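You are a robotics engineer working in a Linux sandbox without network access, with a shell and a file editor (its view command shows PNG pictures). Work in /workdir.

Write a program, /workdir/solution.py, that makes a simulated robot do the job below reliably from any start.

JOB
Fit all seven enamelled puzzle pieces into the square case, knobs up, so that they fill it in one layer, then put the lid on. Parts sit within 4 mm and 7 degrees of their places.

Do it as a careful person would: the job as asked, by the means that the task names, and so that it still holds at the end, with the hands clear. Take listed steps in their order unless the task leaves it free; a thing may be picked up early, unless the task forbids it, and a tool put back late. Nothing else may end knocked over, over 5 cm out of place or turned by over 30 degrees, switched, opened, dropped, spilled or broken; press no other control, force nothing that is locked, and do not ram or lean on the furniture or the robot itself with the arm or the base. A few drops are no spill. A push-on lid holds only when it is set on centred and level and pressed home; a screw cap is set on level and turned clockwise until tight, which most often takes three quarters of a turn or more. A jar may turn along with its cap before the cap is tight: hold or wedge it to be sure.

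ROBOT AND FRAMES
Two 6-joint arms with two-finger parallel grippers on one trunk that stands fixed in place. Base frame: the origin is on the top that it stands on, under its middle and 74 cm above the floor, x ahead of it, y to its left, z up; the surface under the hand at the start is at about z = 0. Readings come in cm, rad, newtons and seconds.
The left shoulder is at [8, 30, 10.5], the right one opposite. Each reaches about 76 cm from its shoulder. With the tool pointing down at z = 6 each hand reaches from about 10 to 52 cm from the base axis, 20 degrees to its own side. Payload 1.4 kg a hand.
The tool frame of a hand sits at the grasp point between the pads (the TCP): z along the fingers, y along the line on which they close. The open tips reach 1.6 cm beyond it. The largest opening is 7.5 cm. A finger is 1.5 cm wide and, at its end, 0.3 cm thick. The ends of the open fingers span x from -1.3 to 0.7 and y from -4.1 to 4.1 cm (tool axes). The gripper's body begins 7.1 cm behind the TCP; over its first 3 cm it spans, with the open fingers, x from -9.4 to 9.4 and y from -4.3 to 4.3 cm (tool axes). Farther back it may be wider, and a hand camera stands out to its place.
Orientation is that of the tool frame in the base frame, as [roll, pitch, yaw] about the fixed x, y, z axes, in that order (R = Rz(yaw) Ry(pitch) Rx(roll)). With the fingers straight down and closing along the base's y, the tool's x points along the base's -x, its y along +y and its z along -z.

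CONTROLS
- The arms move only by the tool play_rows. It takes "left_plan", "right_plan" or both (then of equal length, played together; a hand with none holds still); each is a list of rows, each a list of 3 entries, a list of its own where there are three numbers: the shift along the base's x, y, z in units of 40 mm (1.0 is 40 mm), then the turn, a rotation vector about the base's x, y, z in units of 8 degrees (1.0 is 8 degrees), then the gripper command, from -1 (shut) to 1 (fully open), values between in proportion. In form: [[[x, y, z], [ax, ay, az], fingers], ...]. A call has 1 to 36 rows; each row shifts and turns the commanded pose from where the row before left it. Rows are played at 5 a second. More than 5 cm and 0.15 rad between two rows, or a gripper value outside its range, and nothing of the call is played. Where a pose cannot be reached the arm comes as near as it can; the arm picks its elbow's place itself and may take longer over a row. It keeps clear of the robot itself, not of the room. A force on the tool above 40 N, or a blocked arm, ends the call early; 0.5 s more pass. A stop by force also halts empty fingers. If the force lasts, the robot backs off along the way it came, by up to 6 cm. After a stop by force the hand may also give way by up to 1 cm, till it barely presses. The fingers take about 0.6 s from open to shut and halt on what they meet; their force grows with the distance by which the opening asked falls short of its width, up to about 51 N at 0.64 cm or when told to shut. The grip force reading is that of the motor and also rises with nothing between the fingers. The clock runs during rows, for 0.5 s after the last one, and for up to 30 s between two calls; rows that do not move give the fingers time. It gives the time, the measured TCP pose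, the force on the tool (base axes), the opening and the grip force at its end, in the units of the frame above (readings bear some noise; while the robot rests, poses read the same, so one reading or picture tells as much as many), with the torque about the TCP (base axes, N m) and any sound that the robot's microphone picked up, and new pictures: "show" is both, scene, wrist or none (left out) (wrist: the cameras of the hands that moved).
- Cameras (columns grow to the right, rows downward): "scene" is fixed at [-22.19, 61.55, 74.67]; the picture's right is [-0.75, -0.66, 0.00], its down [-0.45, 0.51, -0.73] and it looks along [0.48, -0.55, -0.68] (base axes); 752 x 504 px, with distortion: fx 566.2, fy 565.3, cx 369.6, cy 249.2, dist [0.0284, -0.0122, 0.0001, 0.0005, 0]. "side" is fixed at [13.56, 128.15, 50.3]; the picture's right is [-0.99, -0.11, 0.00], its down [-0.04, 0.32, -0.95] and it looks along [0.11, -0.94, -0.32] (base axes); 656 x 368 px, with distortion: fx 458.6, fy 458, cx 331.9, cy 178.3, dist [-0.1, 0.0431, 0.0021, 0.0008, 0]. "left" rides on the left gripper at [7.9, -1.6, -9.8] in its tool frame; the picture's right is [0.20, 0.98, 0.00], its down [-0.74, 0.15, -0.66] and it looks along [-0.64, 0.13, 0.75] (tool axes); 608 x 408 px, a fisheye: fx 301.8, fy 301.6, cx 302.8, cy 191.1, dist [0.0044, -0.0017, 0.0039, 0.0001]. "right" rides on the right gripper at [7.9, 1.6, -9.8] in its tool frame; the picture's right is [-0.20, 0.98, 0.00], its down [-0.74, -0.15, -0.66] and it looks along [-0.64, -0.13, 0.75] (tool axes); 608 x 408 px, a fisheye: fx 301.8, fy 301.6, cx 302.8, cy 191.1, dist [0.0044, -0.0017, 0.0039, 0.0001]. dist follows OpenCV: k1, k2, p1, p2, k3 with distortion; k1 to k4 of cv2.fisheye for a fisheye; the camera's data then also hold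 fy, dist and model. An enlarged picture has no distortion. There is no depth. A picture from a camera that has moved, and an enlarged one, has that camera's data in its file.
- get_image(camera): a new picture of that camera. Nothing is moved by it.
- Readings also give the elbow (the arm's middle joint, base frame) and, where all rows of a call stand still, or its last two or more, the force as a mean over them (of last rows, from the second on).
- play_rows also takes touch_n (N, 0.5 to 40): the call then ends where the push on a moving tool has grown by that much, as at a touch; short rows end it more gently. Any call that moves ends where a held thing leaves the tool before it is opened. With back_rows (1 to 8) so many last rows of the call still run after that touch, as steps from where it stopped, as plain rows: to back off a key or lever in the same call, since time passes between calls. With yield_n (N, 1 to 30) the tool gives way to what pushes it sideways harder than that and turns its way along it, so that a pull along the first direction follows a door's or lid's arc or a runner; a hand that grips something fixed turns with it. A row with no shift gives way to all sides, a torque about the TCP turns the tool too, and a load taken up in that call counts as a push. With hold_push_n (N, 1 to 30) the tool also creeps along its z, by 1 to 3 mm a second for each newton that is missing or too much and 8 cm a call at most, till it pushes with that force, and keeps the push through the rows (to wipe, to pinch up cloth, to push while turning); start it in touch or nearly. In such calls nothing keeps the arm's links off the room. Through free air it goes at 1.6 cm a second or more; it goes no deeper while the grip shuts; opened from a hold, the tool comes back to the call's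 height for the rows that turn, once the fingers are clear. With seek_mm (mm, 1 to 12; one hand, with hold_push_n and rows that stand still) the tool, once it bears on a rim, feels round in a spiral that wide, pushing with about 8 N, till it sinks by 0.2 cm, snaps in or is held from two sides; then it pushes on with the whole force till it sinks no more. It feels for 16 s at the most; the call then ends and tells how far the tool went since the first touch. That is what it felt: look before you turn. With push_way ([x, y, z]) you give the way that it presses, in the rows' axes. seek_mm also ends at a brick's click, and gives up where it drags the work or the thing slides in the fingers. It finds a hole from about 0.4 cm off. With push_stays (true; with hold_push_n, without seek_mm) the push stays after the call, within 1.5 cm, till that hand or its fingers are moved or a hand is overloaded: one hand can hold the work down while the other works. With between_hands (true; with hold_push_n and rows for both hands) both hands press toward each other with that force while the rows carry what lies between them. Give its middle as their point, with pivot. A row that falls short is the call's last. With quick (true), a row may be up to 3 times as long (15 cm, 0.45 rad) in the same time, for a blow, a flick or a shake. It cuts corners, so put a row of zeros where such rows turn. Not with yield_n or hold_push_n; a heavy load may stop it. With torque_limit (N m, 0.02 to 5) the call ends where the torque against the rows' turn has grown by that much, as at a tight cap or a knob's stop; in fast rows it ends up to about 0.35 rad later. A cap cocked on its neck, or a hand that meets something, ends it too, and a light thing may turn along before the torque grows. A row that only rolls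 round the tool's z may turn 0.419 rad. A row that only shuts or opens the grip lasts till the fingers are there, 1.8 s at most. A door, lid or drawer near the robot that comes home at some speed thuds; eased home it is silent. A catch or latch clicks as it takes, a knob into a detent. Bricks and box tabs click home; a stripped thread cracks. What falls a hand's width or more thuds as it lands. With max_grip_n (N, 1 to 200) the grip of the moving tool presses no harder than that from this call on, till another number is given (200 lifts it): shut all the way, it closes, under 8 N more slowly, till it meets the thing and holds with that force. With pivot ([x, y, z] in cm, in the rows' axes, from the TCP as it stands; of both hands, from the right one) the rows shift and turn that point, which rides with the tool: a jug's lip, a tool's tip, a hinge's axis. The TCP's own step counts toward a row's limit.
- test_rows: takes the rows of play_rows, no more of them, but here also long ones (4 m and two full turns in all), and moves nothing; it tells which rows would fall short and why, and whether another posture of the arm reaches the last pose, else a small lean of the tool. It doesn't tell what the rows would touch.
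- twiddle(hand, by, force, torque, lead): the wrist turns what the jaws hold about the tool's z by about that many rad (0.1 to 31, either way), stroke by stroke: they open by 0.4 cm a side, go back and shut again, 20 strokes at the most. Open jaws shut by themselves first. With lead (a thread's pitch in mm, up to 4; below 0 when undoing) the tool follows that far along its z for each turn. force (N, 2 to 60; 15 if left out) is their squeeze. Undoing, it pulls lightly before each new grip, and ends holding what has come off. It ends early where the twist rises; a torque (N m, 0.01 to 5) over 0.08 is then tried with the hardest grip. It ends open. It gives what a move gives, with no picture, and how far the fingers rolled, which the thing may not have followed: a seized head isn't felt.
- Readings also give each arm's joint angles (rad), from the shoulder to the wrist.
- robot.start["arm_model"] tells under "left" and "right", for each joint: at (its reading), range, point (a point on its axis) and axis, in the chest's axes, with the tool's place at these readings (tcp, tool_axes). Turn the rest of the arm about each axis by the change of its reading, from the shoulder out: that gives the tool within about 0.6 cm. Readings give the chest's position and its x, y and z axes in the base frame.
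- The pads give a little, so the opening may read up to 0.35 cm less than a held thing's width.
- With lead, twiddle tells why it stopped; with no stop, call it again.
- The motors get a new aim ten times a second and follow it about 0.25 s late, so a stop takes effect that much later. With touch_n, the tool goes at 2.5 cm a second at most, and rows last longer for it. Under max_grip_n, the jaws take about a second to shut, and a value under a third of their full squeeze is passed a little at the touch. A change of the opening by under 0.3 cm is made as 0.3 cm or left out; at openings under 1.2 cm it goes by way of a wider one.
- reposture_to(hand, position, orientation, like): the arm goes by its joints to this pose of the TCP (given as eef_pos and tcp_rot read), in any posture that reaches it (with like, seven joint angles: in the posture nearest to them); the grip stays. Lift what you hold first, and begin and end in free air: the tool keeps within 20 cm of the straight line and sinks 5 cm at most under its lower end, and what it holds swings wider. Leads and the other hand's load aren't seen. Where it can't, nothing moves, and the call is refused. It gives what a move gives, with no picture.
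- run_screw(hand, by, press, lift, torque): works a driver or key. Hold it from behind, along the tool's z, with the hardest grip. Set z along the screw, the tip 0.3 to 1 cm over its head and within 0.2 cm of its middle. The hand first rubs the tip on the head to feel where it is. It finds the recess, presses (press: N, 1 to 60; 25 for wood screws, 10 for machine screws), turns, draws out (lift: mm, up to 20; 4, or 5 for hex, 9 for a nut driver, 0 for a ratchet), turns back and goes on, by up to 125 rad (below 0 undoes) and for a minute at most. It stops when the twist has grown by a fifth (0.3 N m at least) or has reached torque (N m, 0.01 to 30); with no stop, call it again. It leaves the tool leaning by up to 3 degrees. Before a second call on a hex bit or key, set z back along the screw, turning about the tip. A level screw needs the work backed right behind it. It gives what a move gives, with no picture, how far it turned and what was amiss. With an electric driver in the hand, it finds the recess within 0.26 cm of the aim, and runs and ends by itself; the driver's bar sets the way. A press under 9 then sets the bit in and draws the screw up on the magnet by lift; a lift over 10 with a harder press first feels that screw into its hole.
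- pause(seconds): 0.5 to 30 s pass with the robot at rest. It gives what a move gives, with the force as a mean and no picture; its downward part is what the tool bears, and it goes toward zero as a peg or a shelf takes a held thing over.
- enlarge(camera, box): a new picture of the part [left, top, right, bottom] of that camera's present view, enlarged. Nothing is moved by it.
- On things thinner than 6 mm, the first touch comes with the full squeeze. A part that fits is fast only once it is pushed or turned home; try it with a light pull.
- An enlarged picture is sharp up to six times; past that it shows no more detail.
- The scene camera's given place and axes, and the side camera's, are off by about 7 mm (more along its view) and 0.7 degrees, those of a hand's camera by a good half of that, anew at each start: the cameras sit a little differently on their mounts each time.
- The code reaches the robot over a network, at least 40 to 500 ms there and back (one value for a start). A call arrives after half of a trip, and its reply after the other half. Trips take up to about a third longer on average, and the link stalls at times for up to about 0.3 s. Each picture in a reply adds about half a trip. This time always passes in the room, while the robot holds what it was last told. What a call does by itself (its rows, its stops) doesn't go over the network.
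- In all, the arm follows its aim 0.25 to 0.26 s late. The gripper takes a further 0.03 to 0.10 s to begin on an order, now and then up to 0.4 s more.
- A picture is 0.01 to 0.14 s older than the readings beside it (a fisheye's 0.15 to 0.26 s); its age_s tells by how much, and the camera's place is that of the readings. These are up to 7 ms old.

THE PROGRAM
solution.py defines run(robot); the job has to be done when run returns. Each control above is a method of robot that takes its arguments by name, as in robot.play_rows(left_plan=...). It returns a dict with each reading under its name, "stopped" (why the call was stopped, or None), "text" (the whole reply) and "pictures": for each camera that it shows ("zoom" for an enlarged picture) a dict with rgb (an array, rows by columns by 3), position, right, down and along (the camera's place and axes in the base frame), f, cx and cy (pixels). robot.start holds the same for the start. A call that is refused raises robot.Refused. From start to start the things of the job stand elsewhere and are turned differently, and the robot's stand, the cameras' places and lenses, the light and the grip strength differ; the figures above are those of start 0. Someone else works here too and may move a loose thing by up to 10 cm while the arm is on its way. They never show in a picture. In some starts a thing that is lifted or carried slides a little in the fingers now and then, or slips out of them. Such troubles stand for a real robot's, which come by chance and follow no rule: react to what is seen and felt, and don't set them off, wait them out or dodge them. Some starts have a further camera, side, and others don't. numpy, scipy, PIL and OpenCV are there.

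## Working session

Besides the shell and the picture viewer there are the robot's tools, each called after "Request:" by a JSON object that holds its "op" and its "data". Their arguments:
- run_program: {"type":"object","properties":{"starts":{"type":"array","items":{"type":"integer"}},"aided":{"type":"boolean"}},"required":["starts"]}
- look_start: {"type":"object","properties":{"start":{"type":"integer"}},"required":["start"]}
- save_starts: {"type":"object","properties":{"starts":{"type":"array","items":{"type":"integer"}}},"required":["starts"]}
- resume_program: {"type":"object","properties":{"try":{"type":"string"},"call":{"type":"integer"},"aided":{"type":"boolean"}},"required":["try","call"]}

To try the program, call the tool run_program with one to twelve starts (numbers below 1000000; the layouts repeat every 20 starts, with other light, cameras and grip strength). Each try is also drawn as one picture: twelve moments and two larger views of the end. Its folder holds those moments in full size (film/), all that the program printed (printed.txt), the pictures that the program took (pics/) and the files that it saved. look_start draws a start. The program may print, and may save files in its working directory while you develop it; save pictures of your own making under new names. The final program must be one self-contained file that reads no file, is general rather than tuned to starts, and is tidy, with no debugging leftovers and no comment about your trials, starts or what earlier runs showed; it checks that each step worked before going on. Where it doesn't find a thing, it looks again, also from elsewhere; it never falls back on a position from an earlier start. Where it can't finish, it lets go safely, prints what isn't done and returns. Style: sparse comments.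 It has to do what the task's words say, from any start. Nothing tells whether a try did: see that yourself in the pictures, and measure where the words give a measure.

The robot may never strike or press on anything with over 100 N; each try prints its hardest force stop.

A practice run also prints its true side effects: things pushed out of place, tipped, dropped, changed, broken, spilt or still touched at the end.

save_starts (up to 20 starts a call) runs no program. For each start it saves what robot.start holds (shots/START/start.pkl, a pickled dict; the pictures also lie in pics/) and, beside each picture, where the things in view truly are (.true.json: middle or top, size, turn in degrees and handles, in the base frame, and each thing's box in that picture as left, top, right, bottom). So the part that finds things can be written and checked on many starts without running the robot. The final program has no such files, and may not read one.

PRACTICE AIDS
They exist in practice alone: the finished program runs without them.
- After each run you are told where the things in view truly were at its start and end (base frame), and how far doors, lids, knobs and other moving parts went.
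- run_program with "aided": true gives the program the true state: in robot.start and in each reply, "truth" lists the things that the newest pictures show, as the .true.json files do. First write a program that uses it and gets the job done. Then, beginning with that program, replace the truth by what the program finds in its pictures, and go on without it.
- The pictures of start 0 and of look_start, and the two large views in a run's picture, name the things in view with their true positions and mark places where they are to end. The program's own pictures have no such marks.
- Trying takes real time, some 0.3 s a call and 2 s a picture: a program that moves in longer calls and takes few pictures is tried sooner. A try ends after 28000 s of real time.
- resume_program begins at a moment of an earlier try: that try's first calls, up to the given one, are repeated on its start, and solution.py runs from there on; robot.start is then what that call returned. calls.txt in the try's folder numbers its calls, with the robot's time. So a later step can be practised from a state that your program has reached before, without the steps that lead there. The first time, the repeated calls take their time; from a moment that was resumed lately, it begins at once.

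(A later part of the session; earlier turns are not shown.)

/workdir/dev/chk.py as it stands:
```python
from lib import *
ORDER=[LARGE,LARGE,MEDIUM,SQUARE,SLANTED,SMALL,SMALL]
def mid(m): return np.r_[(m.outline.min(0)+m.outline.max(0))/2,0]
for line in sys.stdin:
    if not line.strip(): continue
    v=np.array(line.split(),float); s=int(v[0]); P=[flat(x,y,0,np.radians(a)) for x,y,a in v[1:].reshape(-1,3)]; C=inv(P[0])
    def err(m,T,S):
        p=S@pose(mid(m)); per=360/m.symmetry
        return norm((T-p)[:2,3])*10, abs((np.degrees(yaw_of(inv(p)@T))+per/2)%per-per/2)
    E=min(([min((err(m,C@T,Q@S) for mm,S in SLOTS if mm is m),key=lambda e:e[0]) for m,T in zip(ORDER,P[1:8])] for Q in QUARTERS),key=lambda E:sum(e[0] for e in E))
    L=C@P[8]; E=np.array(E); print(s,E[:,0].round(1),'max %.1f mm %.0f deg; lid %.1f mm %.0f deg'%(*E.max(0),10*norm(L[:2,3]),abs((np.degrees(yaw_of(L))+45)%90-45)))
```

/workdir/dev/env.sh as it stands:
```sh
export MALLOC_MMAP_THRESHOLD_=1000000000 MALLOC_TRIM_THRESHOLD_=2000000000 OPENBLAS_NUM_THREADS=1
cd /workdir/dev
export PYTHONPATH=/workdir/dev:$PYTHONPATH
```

```bash
cd /workdir; cp solution.py dev/final_b.py; sed -n 1,560p solution.py
```

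```text
"""Fits the seven enamelled tangram pieces into their case and puts the lid on.

Lengths are in cm, angles in rad, poses are 4x4 matrices. The frame of a piece
or of the lid lies in its top face under the knob, that of the case under its middle.
"""
import itertools
from collections import Counter, namedtuple

import cv2
import numpy as np
from numpy.linalg import inv, norm
from scipy.optimize import linear_sum_assignment
from scipy.spatial import ConvexHull
from scipy.spatial.transform import Rotation

# ---------------------------------------------------------------- geometry

UP = np.array([0.0, 0.0, 1.0])


def pose(shift=(0, 0, 0), turn=(0, 0, 0)):
    """Pose(s) from a shift and a rotation vector."""
    shift, turn = np.broadcast_arrays(np.asarray(shift, float), np.asarray(turn, float))
    T = np.zeros(shift.shape[:-1] + (4, 4))
    T[..., :3, :3] = Rotation.from_rotvec(turn.reshape(-1, 3).copy()).as_matrix().reshape(shift.shape + (3,))
    T[..., :3, 3] = shift
    T[..., 3, 3] = 1
    return T


def spin(angle, axis=2):
    return pose(turn=np.multiply.outer(angle, np.eye(3)[axis]))


def flat(x, y, z, yaw):
    return pose([x, y, z], [0, 0, yaw])


def lifted(T, height):
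    return pose([0, 0, height]) @ T


def unpose(T):
    return np.r_[T[:3, 3], Rotation.from_matrix(T[:3, :3]).as_rotvec()]


def step(A, B):
    """Shift and rotation vector, in base axes, that take pose A to pose B."""
    return np.r_[B[:3, 3] - A[:3, 3], unpose(B @ inv(A))[3:]]


def stepped(T, d):
    return pose(T[:3, 3] + d[..., :3], d[..., 3:]) @ pose(-T[:3, 3]) @ T


def apply(T, points):
    return points @ np.swapaxes(T[..., :3, :3], -1, -2) + T[..., None, :3, 3]


def yaw_of(T):
    return np.arctan2(T[1, 0] - T[0, 1], T[0, 0] + T[1, 1])


def tilt_of(T):
    return np.arccos(np.clip(T[2, 2], -1, 1))


def unit(v):
    return v / norm(v, axis=-1, keepdims=True)


def at_height(outline, z):
    return np.c_[outline, np.full(len(outline), float(z))]


def prism(outline, low, high):
    return np.r_[at_height(outline, low), at_height(outline, high)]


def circle(radius, n=10):
    a = np.arange(n) * 2 * np.pi / n
    return radius * np.c_[np.cos(a), np.sin(a)]


def square(half):
    return half * np.array([(-1.0, -1), (1, -1), (1, 1), (-1, 1)])


def inset(outline, d):
    e = unit(np.roll(outline, -1, 0) - outline)
    n = np.c_[-e[:, 1], e[:, 0]]
    m = np.roll(n, 1, 0)
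    return outline + d * (n + m) / (1 + (n * m).sum(1, keepdims=True))


def solid(points):
    """The convex hull as rows (normal, offset), negative inside."""
    return np.unique(ConvexHull(points).equations.round(6), axis=0)


def column(outline):
    """The sides of an outline, without top or bottom."""
    planes = solid(prism(outline, 0, 1))
    return planes[np.abs(planes[:, 2]) < 0.5]


def outside(planes, points):
    return (points @ planes[:, :3].T + planes[:, 3]).max(-1)


def hidden(points, eye, solids, margin):
    """How far each point lies behind the solids, as a share of its way to the eye; 0 if it is in plain view."""
    depth = np.zeros(len(points))
    for planes in solids:
        start = points @ planes[:, :3].T + planes[:, 3] - margin
        rate = (eye - points) @ planes[:, :3].T + 1e-9
        t = -start / rate
        enter, leave = np.where(rate < 0, t, 0).max(1).clip(0), np.where(rate > 0, t, 1).min(1).clip(max=1)
        depth = np.maximum(depth, leave * (enter < leave))
    return depth


# -------------------------------------------------------------- kinematics

SHOULDER = {"left": np.array([6.0, 30, 10.5]), "right": np.array([6.0, -30, 10.5])}
LINKS = np.array([(0, 0, 0), (2, 0, 0), (0, 0, 26.4), (-6, 0, 24.5), (0, 0, 7.4), (0, 0, 0), (4.4, 0, 16.63)])
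AXES = np.array([(0, 0, 1), (0, 1, 0), (0, 1, 0), (0, 1, 0), (-1, 0, 0), (0, 0, 1), (0, 0, 0)], float)
# The elbow, the third joint, is kept well short of straight.
LOWEST = np.array([-2.58, -1.53, 0.55, -1.536, -1.53, -2.059])
HIGHEST = np.array([2.58, 2.05, 3.05, 1.536, 1.53, 2.059])
MIRROR = {"left": np.ones(6), "right": np.array([-1, 1, 1, 1, -1, -1])}
DOWN = spin(np.pi, 1)


def joint_angles(reply, side):
    j = reply[side + "_joint angles"]
    return np.array([-j[0], j[1], j[3], j[4], j[5] - np.pi / 2, -j[6]]) * MIRROR[side]


def chain(side, q):
    """The frames of the six joints and of the tool."""
    joints = pose(LINKS, AXES * np.r_[q, 0][:, None])
    return np.array(list(itertools.accumulate(joints, np.matmul, initial=pose(SHOULDER[side])))[1:])


def forward(side, q):
    return chain(side, q)[-1]


def inverse(side, T):
    """Joint angles for tool pose(s); nan beyond the arm's length."""
    X, Y, Z, p = np.moveaxis(T[..., :3, :], -1, 0)
    w = p - LINKS[6, 0] * X - LINKS[6, 2] * Z - SHOULDER[side]
    q1 = np.arctan2(w[..., 1], w[..., 0])

    def across(v):
        return v[..., 1] * np.cos(q1) - v[..., 0] * np.sin(q1)

    pitch = np.arctan2(Z[..., 0] * np.cos(q1) + Z[..., 1] * np.sin(q1), Z[..., 2]) % (2 * np.pi)
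    r = np.hypot(w[..., 0], w[..., 1]) - LINKS[1, 0] - LINKS[4, 2] * np.sin(pitch)
    h = w[..., 2] - LINKS[4, 2] * np.cos(pitch)
    upper, fore = norm(LINKS[2]), norm(LINKS[3])
    with np.errstate(invalid="ignore"):
        elbow = np.arccos((r * r + h * h - upper ** 2 - fore ** 2) / (2 * upper * fore))
    q2 = np.arctan2(r, h) - np.arctan2(fore * np.sin(elbow), upper + fore * np.cos(elbow))
    q3 = elbow - np.arctan2(LINKS[3, 0], LINKS[3, 2])
    q5 = np.arcsin(across(Z).clip(-1, 1))
    return np.stack([q1, q2, q3, pitch - q2 - q3, q5, np.arctan2(across(X), across(Y))], -1)


def joint_room(q):
    return np.nan_to_num(np.minimum(q - LOWEST, HIGHEST - q), nan=-1).min(-1)


def finger_corners(width):
    sections = (1.6, (-0.9, 0.4), 0.3), (0, (-2.3, 0.3), 0.7), (-5, (-7, -0.9), 3.1)
    one = np.array([(x, y, z) for z, xs, thick in sections for x in xs for y in (width / 2, width / 2 + thick)])
    return one, one * [1, -1, 1]


def hand_solids(T, width):
    body = prism(square(1) * [6.2, 4.3] - [3.2, 0], -18, -5.5)
    return [solid(corners) @ inv(T) for corners in (*finger_corners(width), body)]


# ------------------------------------------------------------------ models

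GOLD, BRASS, WOOD, TABLE = (205, 175, 80), (165, 130, 48), (110, 45, 30), (190, 155, 110)
BLUE, GREEN, TEAL, PINK = (16, 20, 120), (14, 100, 55), (20, 135, 150), (215, 128, 158)
RED, YELLOW, WHITE = (165, 24, 12), (205, 170, 9), (220, 217, 208)
GRID = 3.6
FLOOR, LEDGE, RIM = 0.9, 2.1, 2.8
CASE_OUTER, CASE_INNER = 8.35, 7.25
QUARTERS = spin(np.arange(4) * np.pi / 2)
SEARCH = 4


def blade(centre, angle, length, width, skew=1.93, n=14):
    t = np.linspace(0, 1, n + 1)
    x, y = length * t, width * np.abs(np.sin(np.pi * t ** skew)) ** 0.795
    return np.r_[np.c_[x, -y], np.c_[x, y][-2:0:-1]] @ spin(angle)[:2, :2].T + centre


def flower(centre, first, length, width, colour):
    return [(blade(centre, first + i * np.pi / 4, length, width), colour, True) for i in range(8)]


def sample(image, uv):
    rows = uv.reshape(len(uv), -1, 2).astype(np.float32)
    found = cv2.remap(image, rows, None, cv2.INTER_LINEAR, borderMode=cv2.BORDER_REPLICATE)
    return found.reshape(uv.shape[:-1] + image.shape[2:])


def tones(rgb, dull):
    """Log colours less a share of their brightness, so that shade matters little."""
    log = np.log(rgb + 35)
    return log - dull * log.mean(-1, keepdims=True)


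def peak(score, value):
    """For each row, the best place by score and its offset in steps, refined on value."""
    i, j = np.arange(len(score)), score[:, 1:-1].argmax(1) + 1
    a, b, c = value[i, j - 1], value[i, j], value[i, j + 1]
    offset = j - SEARCH + np.clip(0.5 * (a - c) / np.minimum(a - 2 * b + c, -1e-6), -1, 1)
    return (i, j), offset, b >= np.maximum(a, c)


def strips(points, normals, tangents, h, half, width):
    across = np.arange(-half, half + 1)[:, None, None] * h
    along = np.array([-1, 0, 1])[:, None] * width
    return points[:, None, None] + normals[:, None, None] * across + tangents[:, None, None] * along


def skin(corners, count):
    """Points spread over a convex hull, beside their normals, which are as long as the area that each stands for."""
    hull = ConvexHull(corners)
    a, b, c = triangles = corners[hull.simplices.T]
    areas = norm(np.cross(b - a, c - a), axis=1).cumsum() / 2
    which = np.searchsorted(areas, (np.arange(count) + 0.5) * areas[-1] / count)
    shares = np.random.default_rng(0).dirichlet((1, 1, 1), count).T[..., None]
    return np.c_[(shares * triangles[:, which]).sum(0), hull.equations[which, :3] * areas[-1] / count]


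class Enamel:
    """A piece or the lid: its shape, its painted top and the contours on it."""

    RES, HALF = 48, 5

    def __init__(self, name, outline, thickness, knob, symmetry, rim_colour, shapes):
        self.name, self.outline, self.thickness, self.symmetry = name, outline, thickness, symmetry
        self.knob_radius, self.top = knob
        self.radius = norm(outline, axis=1).max()
        self.corners, self.footprint = prism(outline, -thickness, 0), column(outline)
        self.knob = prism(circle(self.knob_radius * 1.05), 0, self.top)
        self.solids = [solid(self.corners), solid(self.knob)]
        self.skin = np.r_[skin(self.corners, 400), skin(self.knob, 60)]
        self.origin = np.abs(outline).max() + 1
        size = int(2 * self.origin * self.RES)
        image = np.full((3 * size, 3 * size, 3), rim_colour, np.uint8)
        layer = np.zeros(image.shape[:2], np.uint8)
        for j, (shape, colour, gilded) in enumerate(shapes):
            pixels = [np.round((3 * self.pixels(shape) + 1) * 16).astype(np.int32)]
            cv2.fillPoly(image, pixels, colour, shift=4)
            cv2.fillPoly(layer, pixels, j, shift=4)
            if gilded:
                cv2.polylines(image, pixels, True, GOLD, 6, shift=4)
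        self.image = cv2.resize(image, (size, size), interpolation=cv2.INTER_AREA)
        layer = cv2.dilate(layer[1::3, 1::3], np.ones((5, 5), np.uint8))
        found = []
        for j, (shape, _, _) in enumerate(shapes):
            ring = np.r_[shape, shape[:1]]
            run = np.r_[0, norm(np.diff(ring, axis=0), axis=1).cumsum()]
            for s in np.arange(0.05, run[-1], 0.12 + 0.025 * self.radius):
                k = np.searchsorted(run, s) - 1
                tangent = unit(ring[k + 1] - ring[k])
                point = ring[k] + tangent * (s - run[k])
                u, v = self.pixels(point).round().astype(int)
                if layer[v, u] <= j and norm(point) > self.knob_radius + 0.15:
                    found.append(np.r_[point, 0, tangent, 0, j])
        found = np.array(found)
        self.points, self.tangents = found[:, :3], found[:, 3:6]
        self.normals = np.cross(self.tangents, UP)
        self.telling = found[:, 6] < len(shapes) - 8
        # Brass mirrors its surroundings, so only the tint tells it from the enamel.
        self.dull = np.where((found[:, 6] == 0) & (rim_colour == BRASS), 0.9, 0.2)[:, None, None]
        self.cache = {}

    def pixels(self, points):
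        return (points[..., :2] + self.origin) * self.RES

    def colours(self, points, blur):
        if blur not in self.cache:
            self.cache[blur] = cv2.GaussianBlur(self.image, (0, 0), blur * self.RES)
        return np.float32(sample(self.cache[blur], self.pixels(points)))

    def contours(self, picture, T, h, solids):
        """Matches colour profiles across the contours: points, tangents, shifts, weights, visibility."""
        lines = self.points, self.normals, self.tangents
        own = strips(*lines, h, self.HALF, h)
        mask = (outside(self.footprint, own[:, :, 1]) < h) & (norm(own[:, :, 1], axis=-1) > self.knob_radius)

        def varying(profiles):
            m = mask[:, None, None]
            return (profiles - (profiles * m).sum(-1, keepdims=True) / m.sum(-1, keepdims=True)) * m

        expected = varying(tones(self.colours(own, 0.9 * h).mean(2), self.dull).swapaxes(1, 2)[:, None])
        seen = picture.colours(apply(T, strips(*lines, h, self.HALF + SEARCH, h)), 0.9 * h).mean(2)
        windows = varying(np.lib.stride_tricks.sliding_window_view(tones(seen, self.dull), 2 * self.HALF + 1, axis=1))
        strength = (norm(windows, axis=(2, 3)) + 0.04) * (norm(expected, axis=(2, 3)) + 0.01)
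        match = (windows * expected).sum((2, 3)) / strength
        best, offset, sharp = peak(match, match)
        visible = picture.shows(apply(T, self.points), solids + [self.solids[1] @ inv(T)], 0.03 + h)
        weight = np.clip((match[best] - 0.55) / 0.3, 0, 1) * sharp * visible
        middle = seen[:, self.HALF + SEARCH - 1:][:, :3]
        blind = ((middle.min((1, 2)) > 200) | (middle.max((1, 2)) < 45)) & (weight < 0.3)
        return self.points, self.tangents, self.normals * offset[:, None] * h, weight, visible & self.telling & ~blind


def redness(rgb, blue):
    """About 1 on the red wood of case and lid, in shade and sheen alike; the weight of blue sets it apart from tans."""
    return (np.log(rgb + 8) @ np.float32([1, -1 - blue, blue])).clip(0, 0.35) / 0.35


class Case:
    """The case, known by the outer and inner edges of its red wood."""

    name, symmetry, thickness, top = "case", 4, 0.0, RIM
    outline = square(CASE_OUTER)
    radius = CASE_OUTER * 2 ** 0.5
    corners, footprint = prism(outline, 0, RIM), column(outline)
    wall = prism(square(1) * [0.25, CASE_INNER + 0.5] + [CASE_INNER + 0.25, 0], 0, RIM - 0.1)
    solids = [solid(corners) for corners in apply(QUARTERS, wall)]
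    SECTION = np.array([(CASE_OUTER, 0.93), (CASE_OUTER, LEDGE), (7.75, 2.66), (7.61, RIM),
                        (7.39, RIM), (CASE_INNER, 2.66), (CASE_INNER, 0.92)])

    def contours(self, picture, T, h, solids):
        eye = (inv(T) @ picture.pose)[:3, 3]
        edges = []
        for out, tangent in QUARTERS[:, :3, :2].swapaxes(1, 2):
            bearing = np.arctan2(self.SECTION[:, 0] - eye @ out, eye[2] - self.SECTION[:, 1])
            for j, sign in ((bearing[:4].argmax(), 1), (4 + bearing[4:].argmin(), -1)):
                r, z = self.SECTION[j]
                points = out * r + z * UP + np.linspace(0.5 - r, r - 0.5, 28)[:, None] * tangent
                at_rim = points + (eye - points) * (RIM - z) / (eye[2] - z)
                clear = (np.abs(at_rim @ tangent) < CASE_INNER - 0.3) | (sign > 0)
                edges.append(np.c_[points, sign * unit(np.cross(tangent, eye - points)), 0 * points + tangent][clear])
        points, normals, tangents = np.hsplit(np.concatenate(edges), 3)
        seen = picture.colours(apply(T, strips(points, normals, tangents, h, 3 + SEARCH, 0.15)), 0.7 * h).mean(2)
        windows = np.lib.stride_tricks.sliding_window_view(seen, 7, axis=1)
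        wood, beyond = windows[..., :2].mean(-1), windows[..., 5:].mean(-1)
        drop = redness(wood, 0.4) - redness(beyond, 0.4)
        slope = ((windows[..., 4] - windows[..., 2]) * unit(beyond - wood + 1e-3)).sum(-1)
        if h > 0.1:
            slope = drop = redness(windows[..., 2], 0.4) - redness(windows[..., 4], 0.4)
        gate = np.clip((drop - 0.12) / 0.3, 0, 1)
        best, offset, sharp = peak(gate * slope, slope)
        visible = picture.shows(apply(T, points), solids, 0.1 + 2 * h)
        return points, tangents, normals * offset[:, None] * h, gate[best] * sharp * visible, visible


def piece(name, corners, symmetry, ground, leaf, petal, petal_size, leaf_sizes):
    nominal = np.array(corners, float) * GRID
    if len(nominal) == 3:
        nominal[:, 1] -= nominal[2, 1] * (2 ** 0.5 - 1)
    reach = norm(nominal, axis=1)
    shapes = [(inset(nominal, 0.2 if ground == YELLOW else 0.228), ground, False)]
    for corner, far in zip(nominal, reach > reach.mean()):
        size = leaf_sizes[0 if far else -1]
        shapes.append((blade((0, 0), np.arctan2(corner[1], corner[0]), *size, skew=1.59), leaf, True))
    shapes += flower((0, 0), 0, *petal_size, petal)
    return Enamel(name, inset(nominal, 0.06), 1.8, (0.6, 1.6), symmetry, BRASS, shapes)


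def lid():
    shapes = [(square(6.98), GOLD, False), (square(6.83), TEAL, False)]
    for centre in square(4.695):
        shapes += flower(centre, 0, 1.608, 0.341, PINK) + [(circle(0.37, 16) + centre, YELLOW, False)]
    shapes += flower((0, 0), np.pi / 8, 4.954, 1.048, BLUE) + flower((0, 0), 0, 3.978, 0.852, WHITE)
    shapes += flower((0, 0), np.pi / 8, 2.577, 0.544, RED)
    return Enamel("lid", square(CASE_OUTER), 2.9, (0.95, 2.2), 4, WOOD, shapes)


HALF_SQUARE = np.array([(-1, 0), (1, 0), (0, 1)])
LARGE = piece("large triangle", 2 * HALF_SQUARE, 1, BLUE, GREEN, PINK,
              (2.645, 0.58), [(5.625, 0.553), (3.005, 0.614)])
MEDIUM = piece("medium triangle", 2 ** 0.5 * HALF_SQUARE, 1, RED, GREEN, WHITE,
               (1.78, 0.375), [(3.98, 0.404), (2.153, 0.404)])
SMALL = piece("small triangle", HALF_SQUARE, 1, YELLOW, GREEN, RED,
              (1.135, 0.24), [(2.805, 0.286), (1.513, 0.29)])
SQUARE = piece("square", [(-1, 0), (0, -1), (1, 0), (0, 1)], 4, WHITE, GREEN, BLUE,
               (2.175, 0.448), [(2.578, 0.469)])
SLANTED = piece("slanted piece", [(-0.5, -0.5), (1.5, -0.5), (0.5, 0.5), (-1.5, 0.5)], 2, GREEN, TEAL, YELLOW,
                (1.462, 0.304), [(4.105, 0.355), (1.84, 0.359)])
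PIECES = LARGE, MEDIUM, SMALL, SQUARE, SLANTED
LID, CASE = lid(), Case()
PIECE_TOP, LID_TOP = FLOOR + LARGE.thickness, LEDGE + LID.thickness


# ------------------------------------------------------------------ vision

ROUGH = (1.5, 1.5, 1.5, 0.15, 0.15, 0.2)


class Picture:
    """A picture with its lens; the eye that took it tells where the camera is thought to be."""

    def __init__(self, data, eye):
        self.data, self.eye = data, eye
        self.size = np.array(data["rgb"].shape[1::-1])
        self.blurred = {}

    @property
    def pose(self):
        return self.eye.camera

    def project(self, points):
        c = (points - self.pose[:3, 3]) @ self.pose[:3, :3]
        r = np.hypot(c[..., 0], c[..., 1]) + 1e-9
        k = self.data.get("dist", (0, 0))
        t = np.arctan2(r, c[..., 2]) if self.data.get("model") == "fisheye" else r / np.maximum(c[..., 2], 0.3 * r)
        higher = k[2] + k[3] * t * t if len(k) == 4 else 0
        scale = t * (1 + t * t * (k[0] + t * t * (k[1] + t * t * higher))) / r
        focal = self.data["f"], self.data.get("fy", self.data["f"])
        return c[..., :2] * scale[..., None] * focal + (self.data["cx"], self.data["cy"])

    def pixel_size(self, point):
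        return norm(point - self.pose[:3, 3]) / self.data["f"]

    def colours(self, points, blur):
        """Colours at points of the room, smoothed by about blur cm."""
        pixels = blur / self.pixel_size(points.reshape(-1, 3)[::17].mean(0))
        sigma = 1.25 ** round(np.log(max(pixels ** 2 - 1.0, 0.1)) / 2 / np.log(1.25))
        if sigma not in self.blurred:
            self.blurred[sigma] = cv2.GaussianBlur(self.data["rgb"].astype(np.float32), (0, 0), sigma)
        return sample(self.blurred[sigma], self.project(points))

    def shows(self, points, solids=(), margin=0.0):
        uv = self.project(points)
        framed = ((uv > 3) & (uv < self.size - 4)).all(1)
        return framed & (hidden(points, self.pose[:3, 3], self.eye.solids + list(solids), margin) == 0)


class Fit:
    """A pose fitted to a picture; info is its inverse covariance, as a shift and turn in its own frame."""

    def __init__(self, T, info, matched, visible):
        self.pose, self.info, self.matched = T, info, len(matched)
        self.quality = len(matched) / max(len(visible), 25)
        by_direction = np.linalg.eigvals(np.linalg.solve(visible.T @ visible + 4 * np.eye(2), matched.T @ matched))
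        self.good = self.quality > 0.5 and by_direction.real.min() > 0.3

    def turn_to(self, model, T):
        """Picks, of the poses that look alike, the one nearest to T."""
        period = 2 * np.pi / model.symmetry
        turn = spin(round(yaw_of(inv(self.pose) @ T) / period) * period)
        own = np.kron(np.eye(2), turn[:3, :3])
        self.pose, self.info = self.pose @ turn, own.T @ self.info @ own


class Guess:
    """A pose and how far it may be off: shifts and turns along its own axes or those of the pose axes."""

    def __init__(self, T, spread=ROUGH, axes=None):
        own = np.eye(6) if axes is None else np.kron(np.eye(2), axes[:3, :3].T @ T[:3, :3])
        self.pose, self.info = T, own.T @ np.diag(np.array(spread) ** -2.0) @ own


def fit(picture, parts, guess, solids=(), start=None, coarsest=0.16):
    """Fits a rigid group of (model, place in the group) to its contours, from coarse to fine."""
    T, eye = guess.pose if start is None else start, picture.pose[:3, 3]
    finest = max(0.03, 1.1 * picture.pixel_size(T[:3, 3]))
    levels = [h for h in (0.32, 0.16, 0.08, 0.04) if finest <= h <= coarsest] or [0.16]
    for h in np.repeat(levels, 2):
        own = [[planes @ inv(T @ place) for planes in model.solids] for model, place in parts]
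        found = []
        for i, (model, place) in enumerate(parts):
            blockers = sum(own[:i] + own[i + 1:], list(solids))
            points, tangents, shifts, weight, visible = model.contours(picture, T @ place, h, blockers)
            tangents = tangents @ place[:3, :3].T
            planes = unit(np.cross(apply(T @ place, points + shifts) - eye, tangents @ T[:3, :3].T))
            found.append(np.c_[apply(place, points), planes, tangents[:, :2], weight, visible])
        points, planes, tangents, weight, visible = np.hsplit(np.concatenate(found), [3, 6, 8, 9])
        for scale in (2, 2, 1, 1):
            error = ((apply(T, points) - eye) * planes).sum(1, keepdims=True)
            J = np.c_[planes @ T[:3, :3], np.cross(points, planes @ T[:3, :3])]
            w = weight / (1 + (error / (scale * h)) ** 2) ** 2 / (2 * h) ** 2
            info = J.T @ (J * w)
            d = -np.linalg.solve(info + guess.info, (J * w * error).sum(0) + guess.info @ unpose(inv(guess.pose) @ T))
            T = T @ pose(d[:3], d[3:])
    matched = (visible > 0) & (weight > 0.3) & (np.abs(error) < h + 0.015)
    return Fit(T, info, tangents[matched[:, 0]], tangents[visible[:, 0] > 0])


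def alone(model):
    return [(model, np.eye(4))]


def grid(half, spacing):
    x = np.arange(-int(half / spacing), int(half / spacing) + 1) * spacing
    return np.stack(np.broadcast_arrays(x[None], x[:, None], 0.0), -1)


def peaks(score, least, count):
    tops = np.argwhere((score == cv2.dilate(score, np.ones((7, 7), np.uint8))) & (score > least))
    return sorted(map(tuple, tops), key=lambda at: -score[at])[:count]


class Overview:
    """A picture laid flat over the table, to find places worth a closer look."""

    SPACING = 0.5
    POINTS = grid(78, SPACING)[:, 78:235] + [28, 0, 2.2]

    def __init__(self, picture):
        self.picture, self.rgb = picture, picture.colours(self.POINTS, 0.12)
        points = self.POINTS.reshape(-1, 3)
        steep = unit(picture.pose[:3, 3] - points)[:, 2] > 0.35
        steep[steep] = picture.shows(points[steep])
        self.visible = steep.reshape(self.POINTS.shape[:2])

    def free(self, solids):
        points, free, eye = self.POINTS[self.visible], self.visible.copy(), self.picture.pose[:3, 3]
        free[free] = hidden(points + 4 * unit(points - eye), eye, solids, 0.7) == 0
        return free

    def frames(self, solids):
        """Poses, from the camera, of square frames of red wood: the case or the lid."""
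        wood = np.float32(redness(self.rgb, 0.8) * self.free(solids))
        yaws, scores = np.arange(9) * np.pi / 18, []
        for yaw in yaws:
            r = np.abs(apply(spin(-yaw), grid(13, self.SPACING))).max(-1)
            ring, beside = np.abs(r - 7.8) < 0.9, np.abs(r - 7.8) < 2.5
            scores.append(cv2.filter2D(wood, -1, ring / ring.sum() - 0.5 * beside / beside.sum()))
        best, which = np.max(scores, 0), np.argmax(scores, 0)
        return [inv(self.picture.pose) @ flat(*self.POINTS[at][:2], 0, yaws[which[at]]) for at in peaks(best, 0.2, 3)]

    def blobs(self, solids):
        """Places, from the camera, where the colour is none of the greys and tans of table and felt."""
        log = np.log(self.rgb + 25)
        tint, tan = log[..., ::2] - log[..., 1:2], np.array([0.5, -0.87])
        odd = norm(tint - (tint @ tan).clip(-0.1, 0.6)[..., None] * tan, axis=-1)
        odd = (odd - np.median(odd[self.visible]) - 0.08).clip(0, 0.2) * 5 * self.free(solids)
        odd = cv2.GaussianBlur(np.float32(odd), (0, 0), 1.3 / self.SPACING)
        return [inv(self.picture.pose) @ pose(self.POINTS[at]) for at in peaks(odd, 0.06, 12)]


def relief(rgb, mask, spacing):
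    """Colours relative to those around them, at even contrast; zero outside the mask."""
    mask = np.float32(mask)[..., None]

    def around(values):
        both = cv2.GaussianBlur(np.dstack([values * mask, mask]), (0, 0), 0.6 / spacing)
        return both[..., :-1] / (both[..., -1:] + 1e-3)

    detail = tones(rgb, 0.6)
    detail -= around(detail)
    return detail * mask / np.sqrt(around((detail ** 2).sum(-1, keepdims=True)) + 0.1 ** 2)


class Patch:
```

```bash
cd /workdir/dev; . ./env.sh; cat > /tmp/e47.txt <<'E'
344 29.8 -21.1 -94  29.5 -24.7 -3  33.4 -21.4 86  24.8 -15.2 41  30.2 -17.6 86  24.3 -22.6 -93  33.8 -15.8 177  27.9 -21.1 -93  29.8 -21.1 -3
345 43.3 9.6 -96  46.9 9.2 84  43.0 5.9 -6  38.5 15.6 39  43.6 13.2 174  37.6 8.3 -96  47.3 14.5 174  41.3 9.9 -96  43.3 9.6 84
346 36.8 4.6 -165  35.7 8.1 -166  40.2 5.4 104  32.9 -2.1 150  33.3 3.6 -165  39.7 -0.3 15  30.6 6.5 -76  37.2 2.7 15  36.8 4.6 15
347 27.8 20.3 -95  24.1 20.4 -94  27.5 16.6 -4  33.7 24.9 -50  31.4 19.8 175  26.5 25.6 -4  32.9 16.1 85  27.9 21.8 176  27.7 20.3 85
348 36.4 19.2 13  40.0 20.0 103  35.5 22.8 -167  32.3 12.7 148  32.9 18.4 102  39.3 14.3 -167  30.3 21.6 -77  36.9 17.6 12  36.4 19.2 103
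349 33.1 18.7 -92  33.2 22.3 179  29.4 18.6 -92  38.4 13.1 -136  33.1 14.9 -1  38.5 20.2 -91  29.3 13.3 -2  34.9 18.6 88  33.1 18.6 -92
350 36.6 -1.1 -89  33.0 -1.3 -90  36.9 -4.8 0  42.0 4.3 -44  40.3 -1.2 0  34.8 4.3 -180  42.2 -4.7 91  36.6 0.7 -180  36.6 -1.1 1
351 43.1 -20.1 172  42.7 -23.8 -8  39.4 -19.7 -98  49.3 -15.6 -53  46.8 -20.6 172  42.1 -14.7 -8  48.0 -24.4 82  43.5 -18.4 172  43.1 -20.1 172
E
python chk.py < /tmp/e47.txt; cd ..; cat runs/047_start345/printed.txt; grep -il "thud" runs/046_*/calls.txt runs/047_*/calls.txt; head -c 1500 runs/047_start345/calls.txt; ls runs/047_start345 runs/047_start345/film; cat runs/04[67]_*/printed.txt | sort | uniq -c
```

```text
344 [0.5 0.5 1.5 1.7 0.8 1.5 1.6] max 1.7 mm 1 deg; lid 0.0 mm 1 deg
345 [0.2 1.3 0.7 0.8 1.6 1.8 2.3] max 2.3 mm 0 deg; lid 0.0 mm 0 deg
346 [1.7 1.6 1.3 0.7 2.8 1.8 1.6] max 2.8 mm 1 deg; lid 0.0 mm 0 deg
347 [2.4 1.  3.1 1.9 2.4 1.4 3.1] max 3.1 mm 1 deg; lid 1.0 mm 0 deg
348 [0.8 1.2 0.7 0.1 0.8 1.1 1.9] max 1.9 mm 1 deg; lid 0.0 mm 0 deg
349 [0.3 2.4 1.  2.4 1.3 1.2 0.4] max 2.4 mm 1 deg; lid 1.0 mm 0 deg
350 [1.4 2.5 1.3 1.9 1.  1.6 0.3] max 2.5 mm 1 deg; lid 0.0 mm 0 deg
351 [1.6 1.6 1.4 1.4 2.  0.4 1.8] max 2.0 mm 0 deg; lid 0.0 mm 0 deg
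Setback: the medium triangle is not in the fingers.
Setback: the small triangle is not in the fingers.
Setback: the small triangle is not seen where it lay.
Done: all pieces are in the case and the lid is on.
1 3.8 s play_rows
2 8.2 s play_rows
3 8.6 s get_image
4 9.5 s enlarge
5 10.7 s enlarge
6 11.9 s enlarge
7 12.7 s enlarge
8 14.2 s enlarge
9 20.5 s play_rows
10 25.7 s play_rows
11 26.1 s get_image
12 27.5 s enlarge
13 31.7 s play_rows
14 32.2 s get_image
15 33.1 s enlarge
16 37.9 s play_rows
17 41.6 s play_rows
18 42.1 s get_image
19 43.0 s enlarge
20 44.8 s enlarge
21 46.7 s enlarge
22 48.6 s enlarge
23 55.3 s play_rows
24 55.8 s enlarge
25 58.6 s play_rows
26 60.1 s play_rows
27 60.5 s enlarge
28 62.4 s play_rows
29 63.9 s play_rows
30 65.5 s play_rows
31 67.0 s play_rows
32 69.0 s play_rows
33 70.9 s play_rows
34 71.3 s enlarge
35 76.9 s play_rows
36 77.4 s get_image
37 79.5 s play_rows
38 81.0 s play_rows
39 82.5 s play_rows
40 83.0 s enlarge
41 83.7 s get_image
42 85.3 s play_rows
43 86.6 s play_rows
44 88.1 s play_rows
45 89.5 s play_rows
46 90.8 s play_rows
47 92.1 s play_rows
48 93.5 s play_rows
49 94.8 s play_rows
50 96.2 s play_rows
51 97.5 s play_rows
52 98.8 s play_rows
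53 100.2 s play_rows
54 101.5 s play_rows
55 102.8 s play_rows
56 103.2 s enlarge
57 105.0 s play_rows
58 106.8 s play_rows
59 108.8 s play_rows
60 109.3 s get_image
61 114.9 s play_rows
62 115.3 s enlarge
63 117.8 s play_rows
64 118.3 s enlarge
65 120.4 s play_rows
66 121.9 s play_rows
67 123.5 s play_rows
68 125.0 s play_rows
69 127.0 s play_rows
70 128.9 s play_rows
71 129.4 s enlarge
72 133.1 s play_rows
73 133.5 s get_image
74 136.9 s play_rows
75 138.4 s play_rows
76 140.0 s play_rows
77 140.runs/047_start345:
calls.txt
film
film.png
pics
printed.txt
solution.py

runs/047_start345/film:
00_0s.png
01_26s.png
02_61s.png
03_88s.png
04_115s.png
05_162s.png
06_202s.png
07_285s.png
08_352s.png
09_437s.png
10_611s.png
11_658s.png
     20 Done: all pieces are in the case and the lid is on.
      2 Setback: the large triangle is not seen where it lay.
      1 Setback: the medium triangle is not in the fingers.
      1 Setback: the slanted piece is not seen in its slot.
      1 Setback: the slanted piece is not seen where it lay.
      1 Setback: the small triangle is not in the fingers.
      1 Setback: the small triangle is not seen where it lay.
      2 Setback: the square is not seen where it lay.
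```

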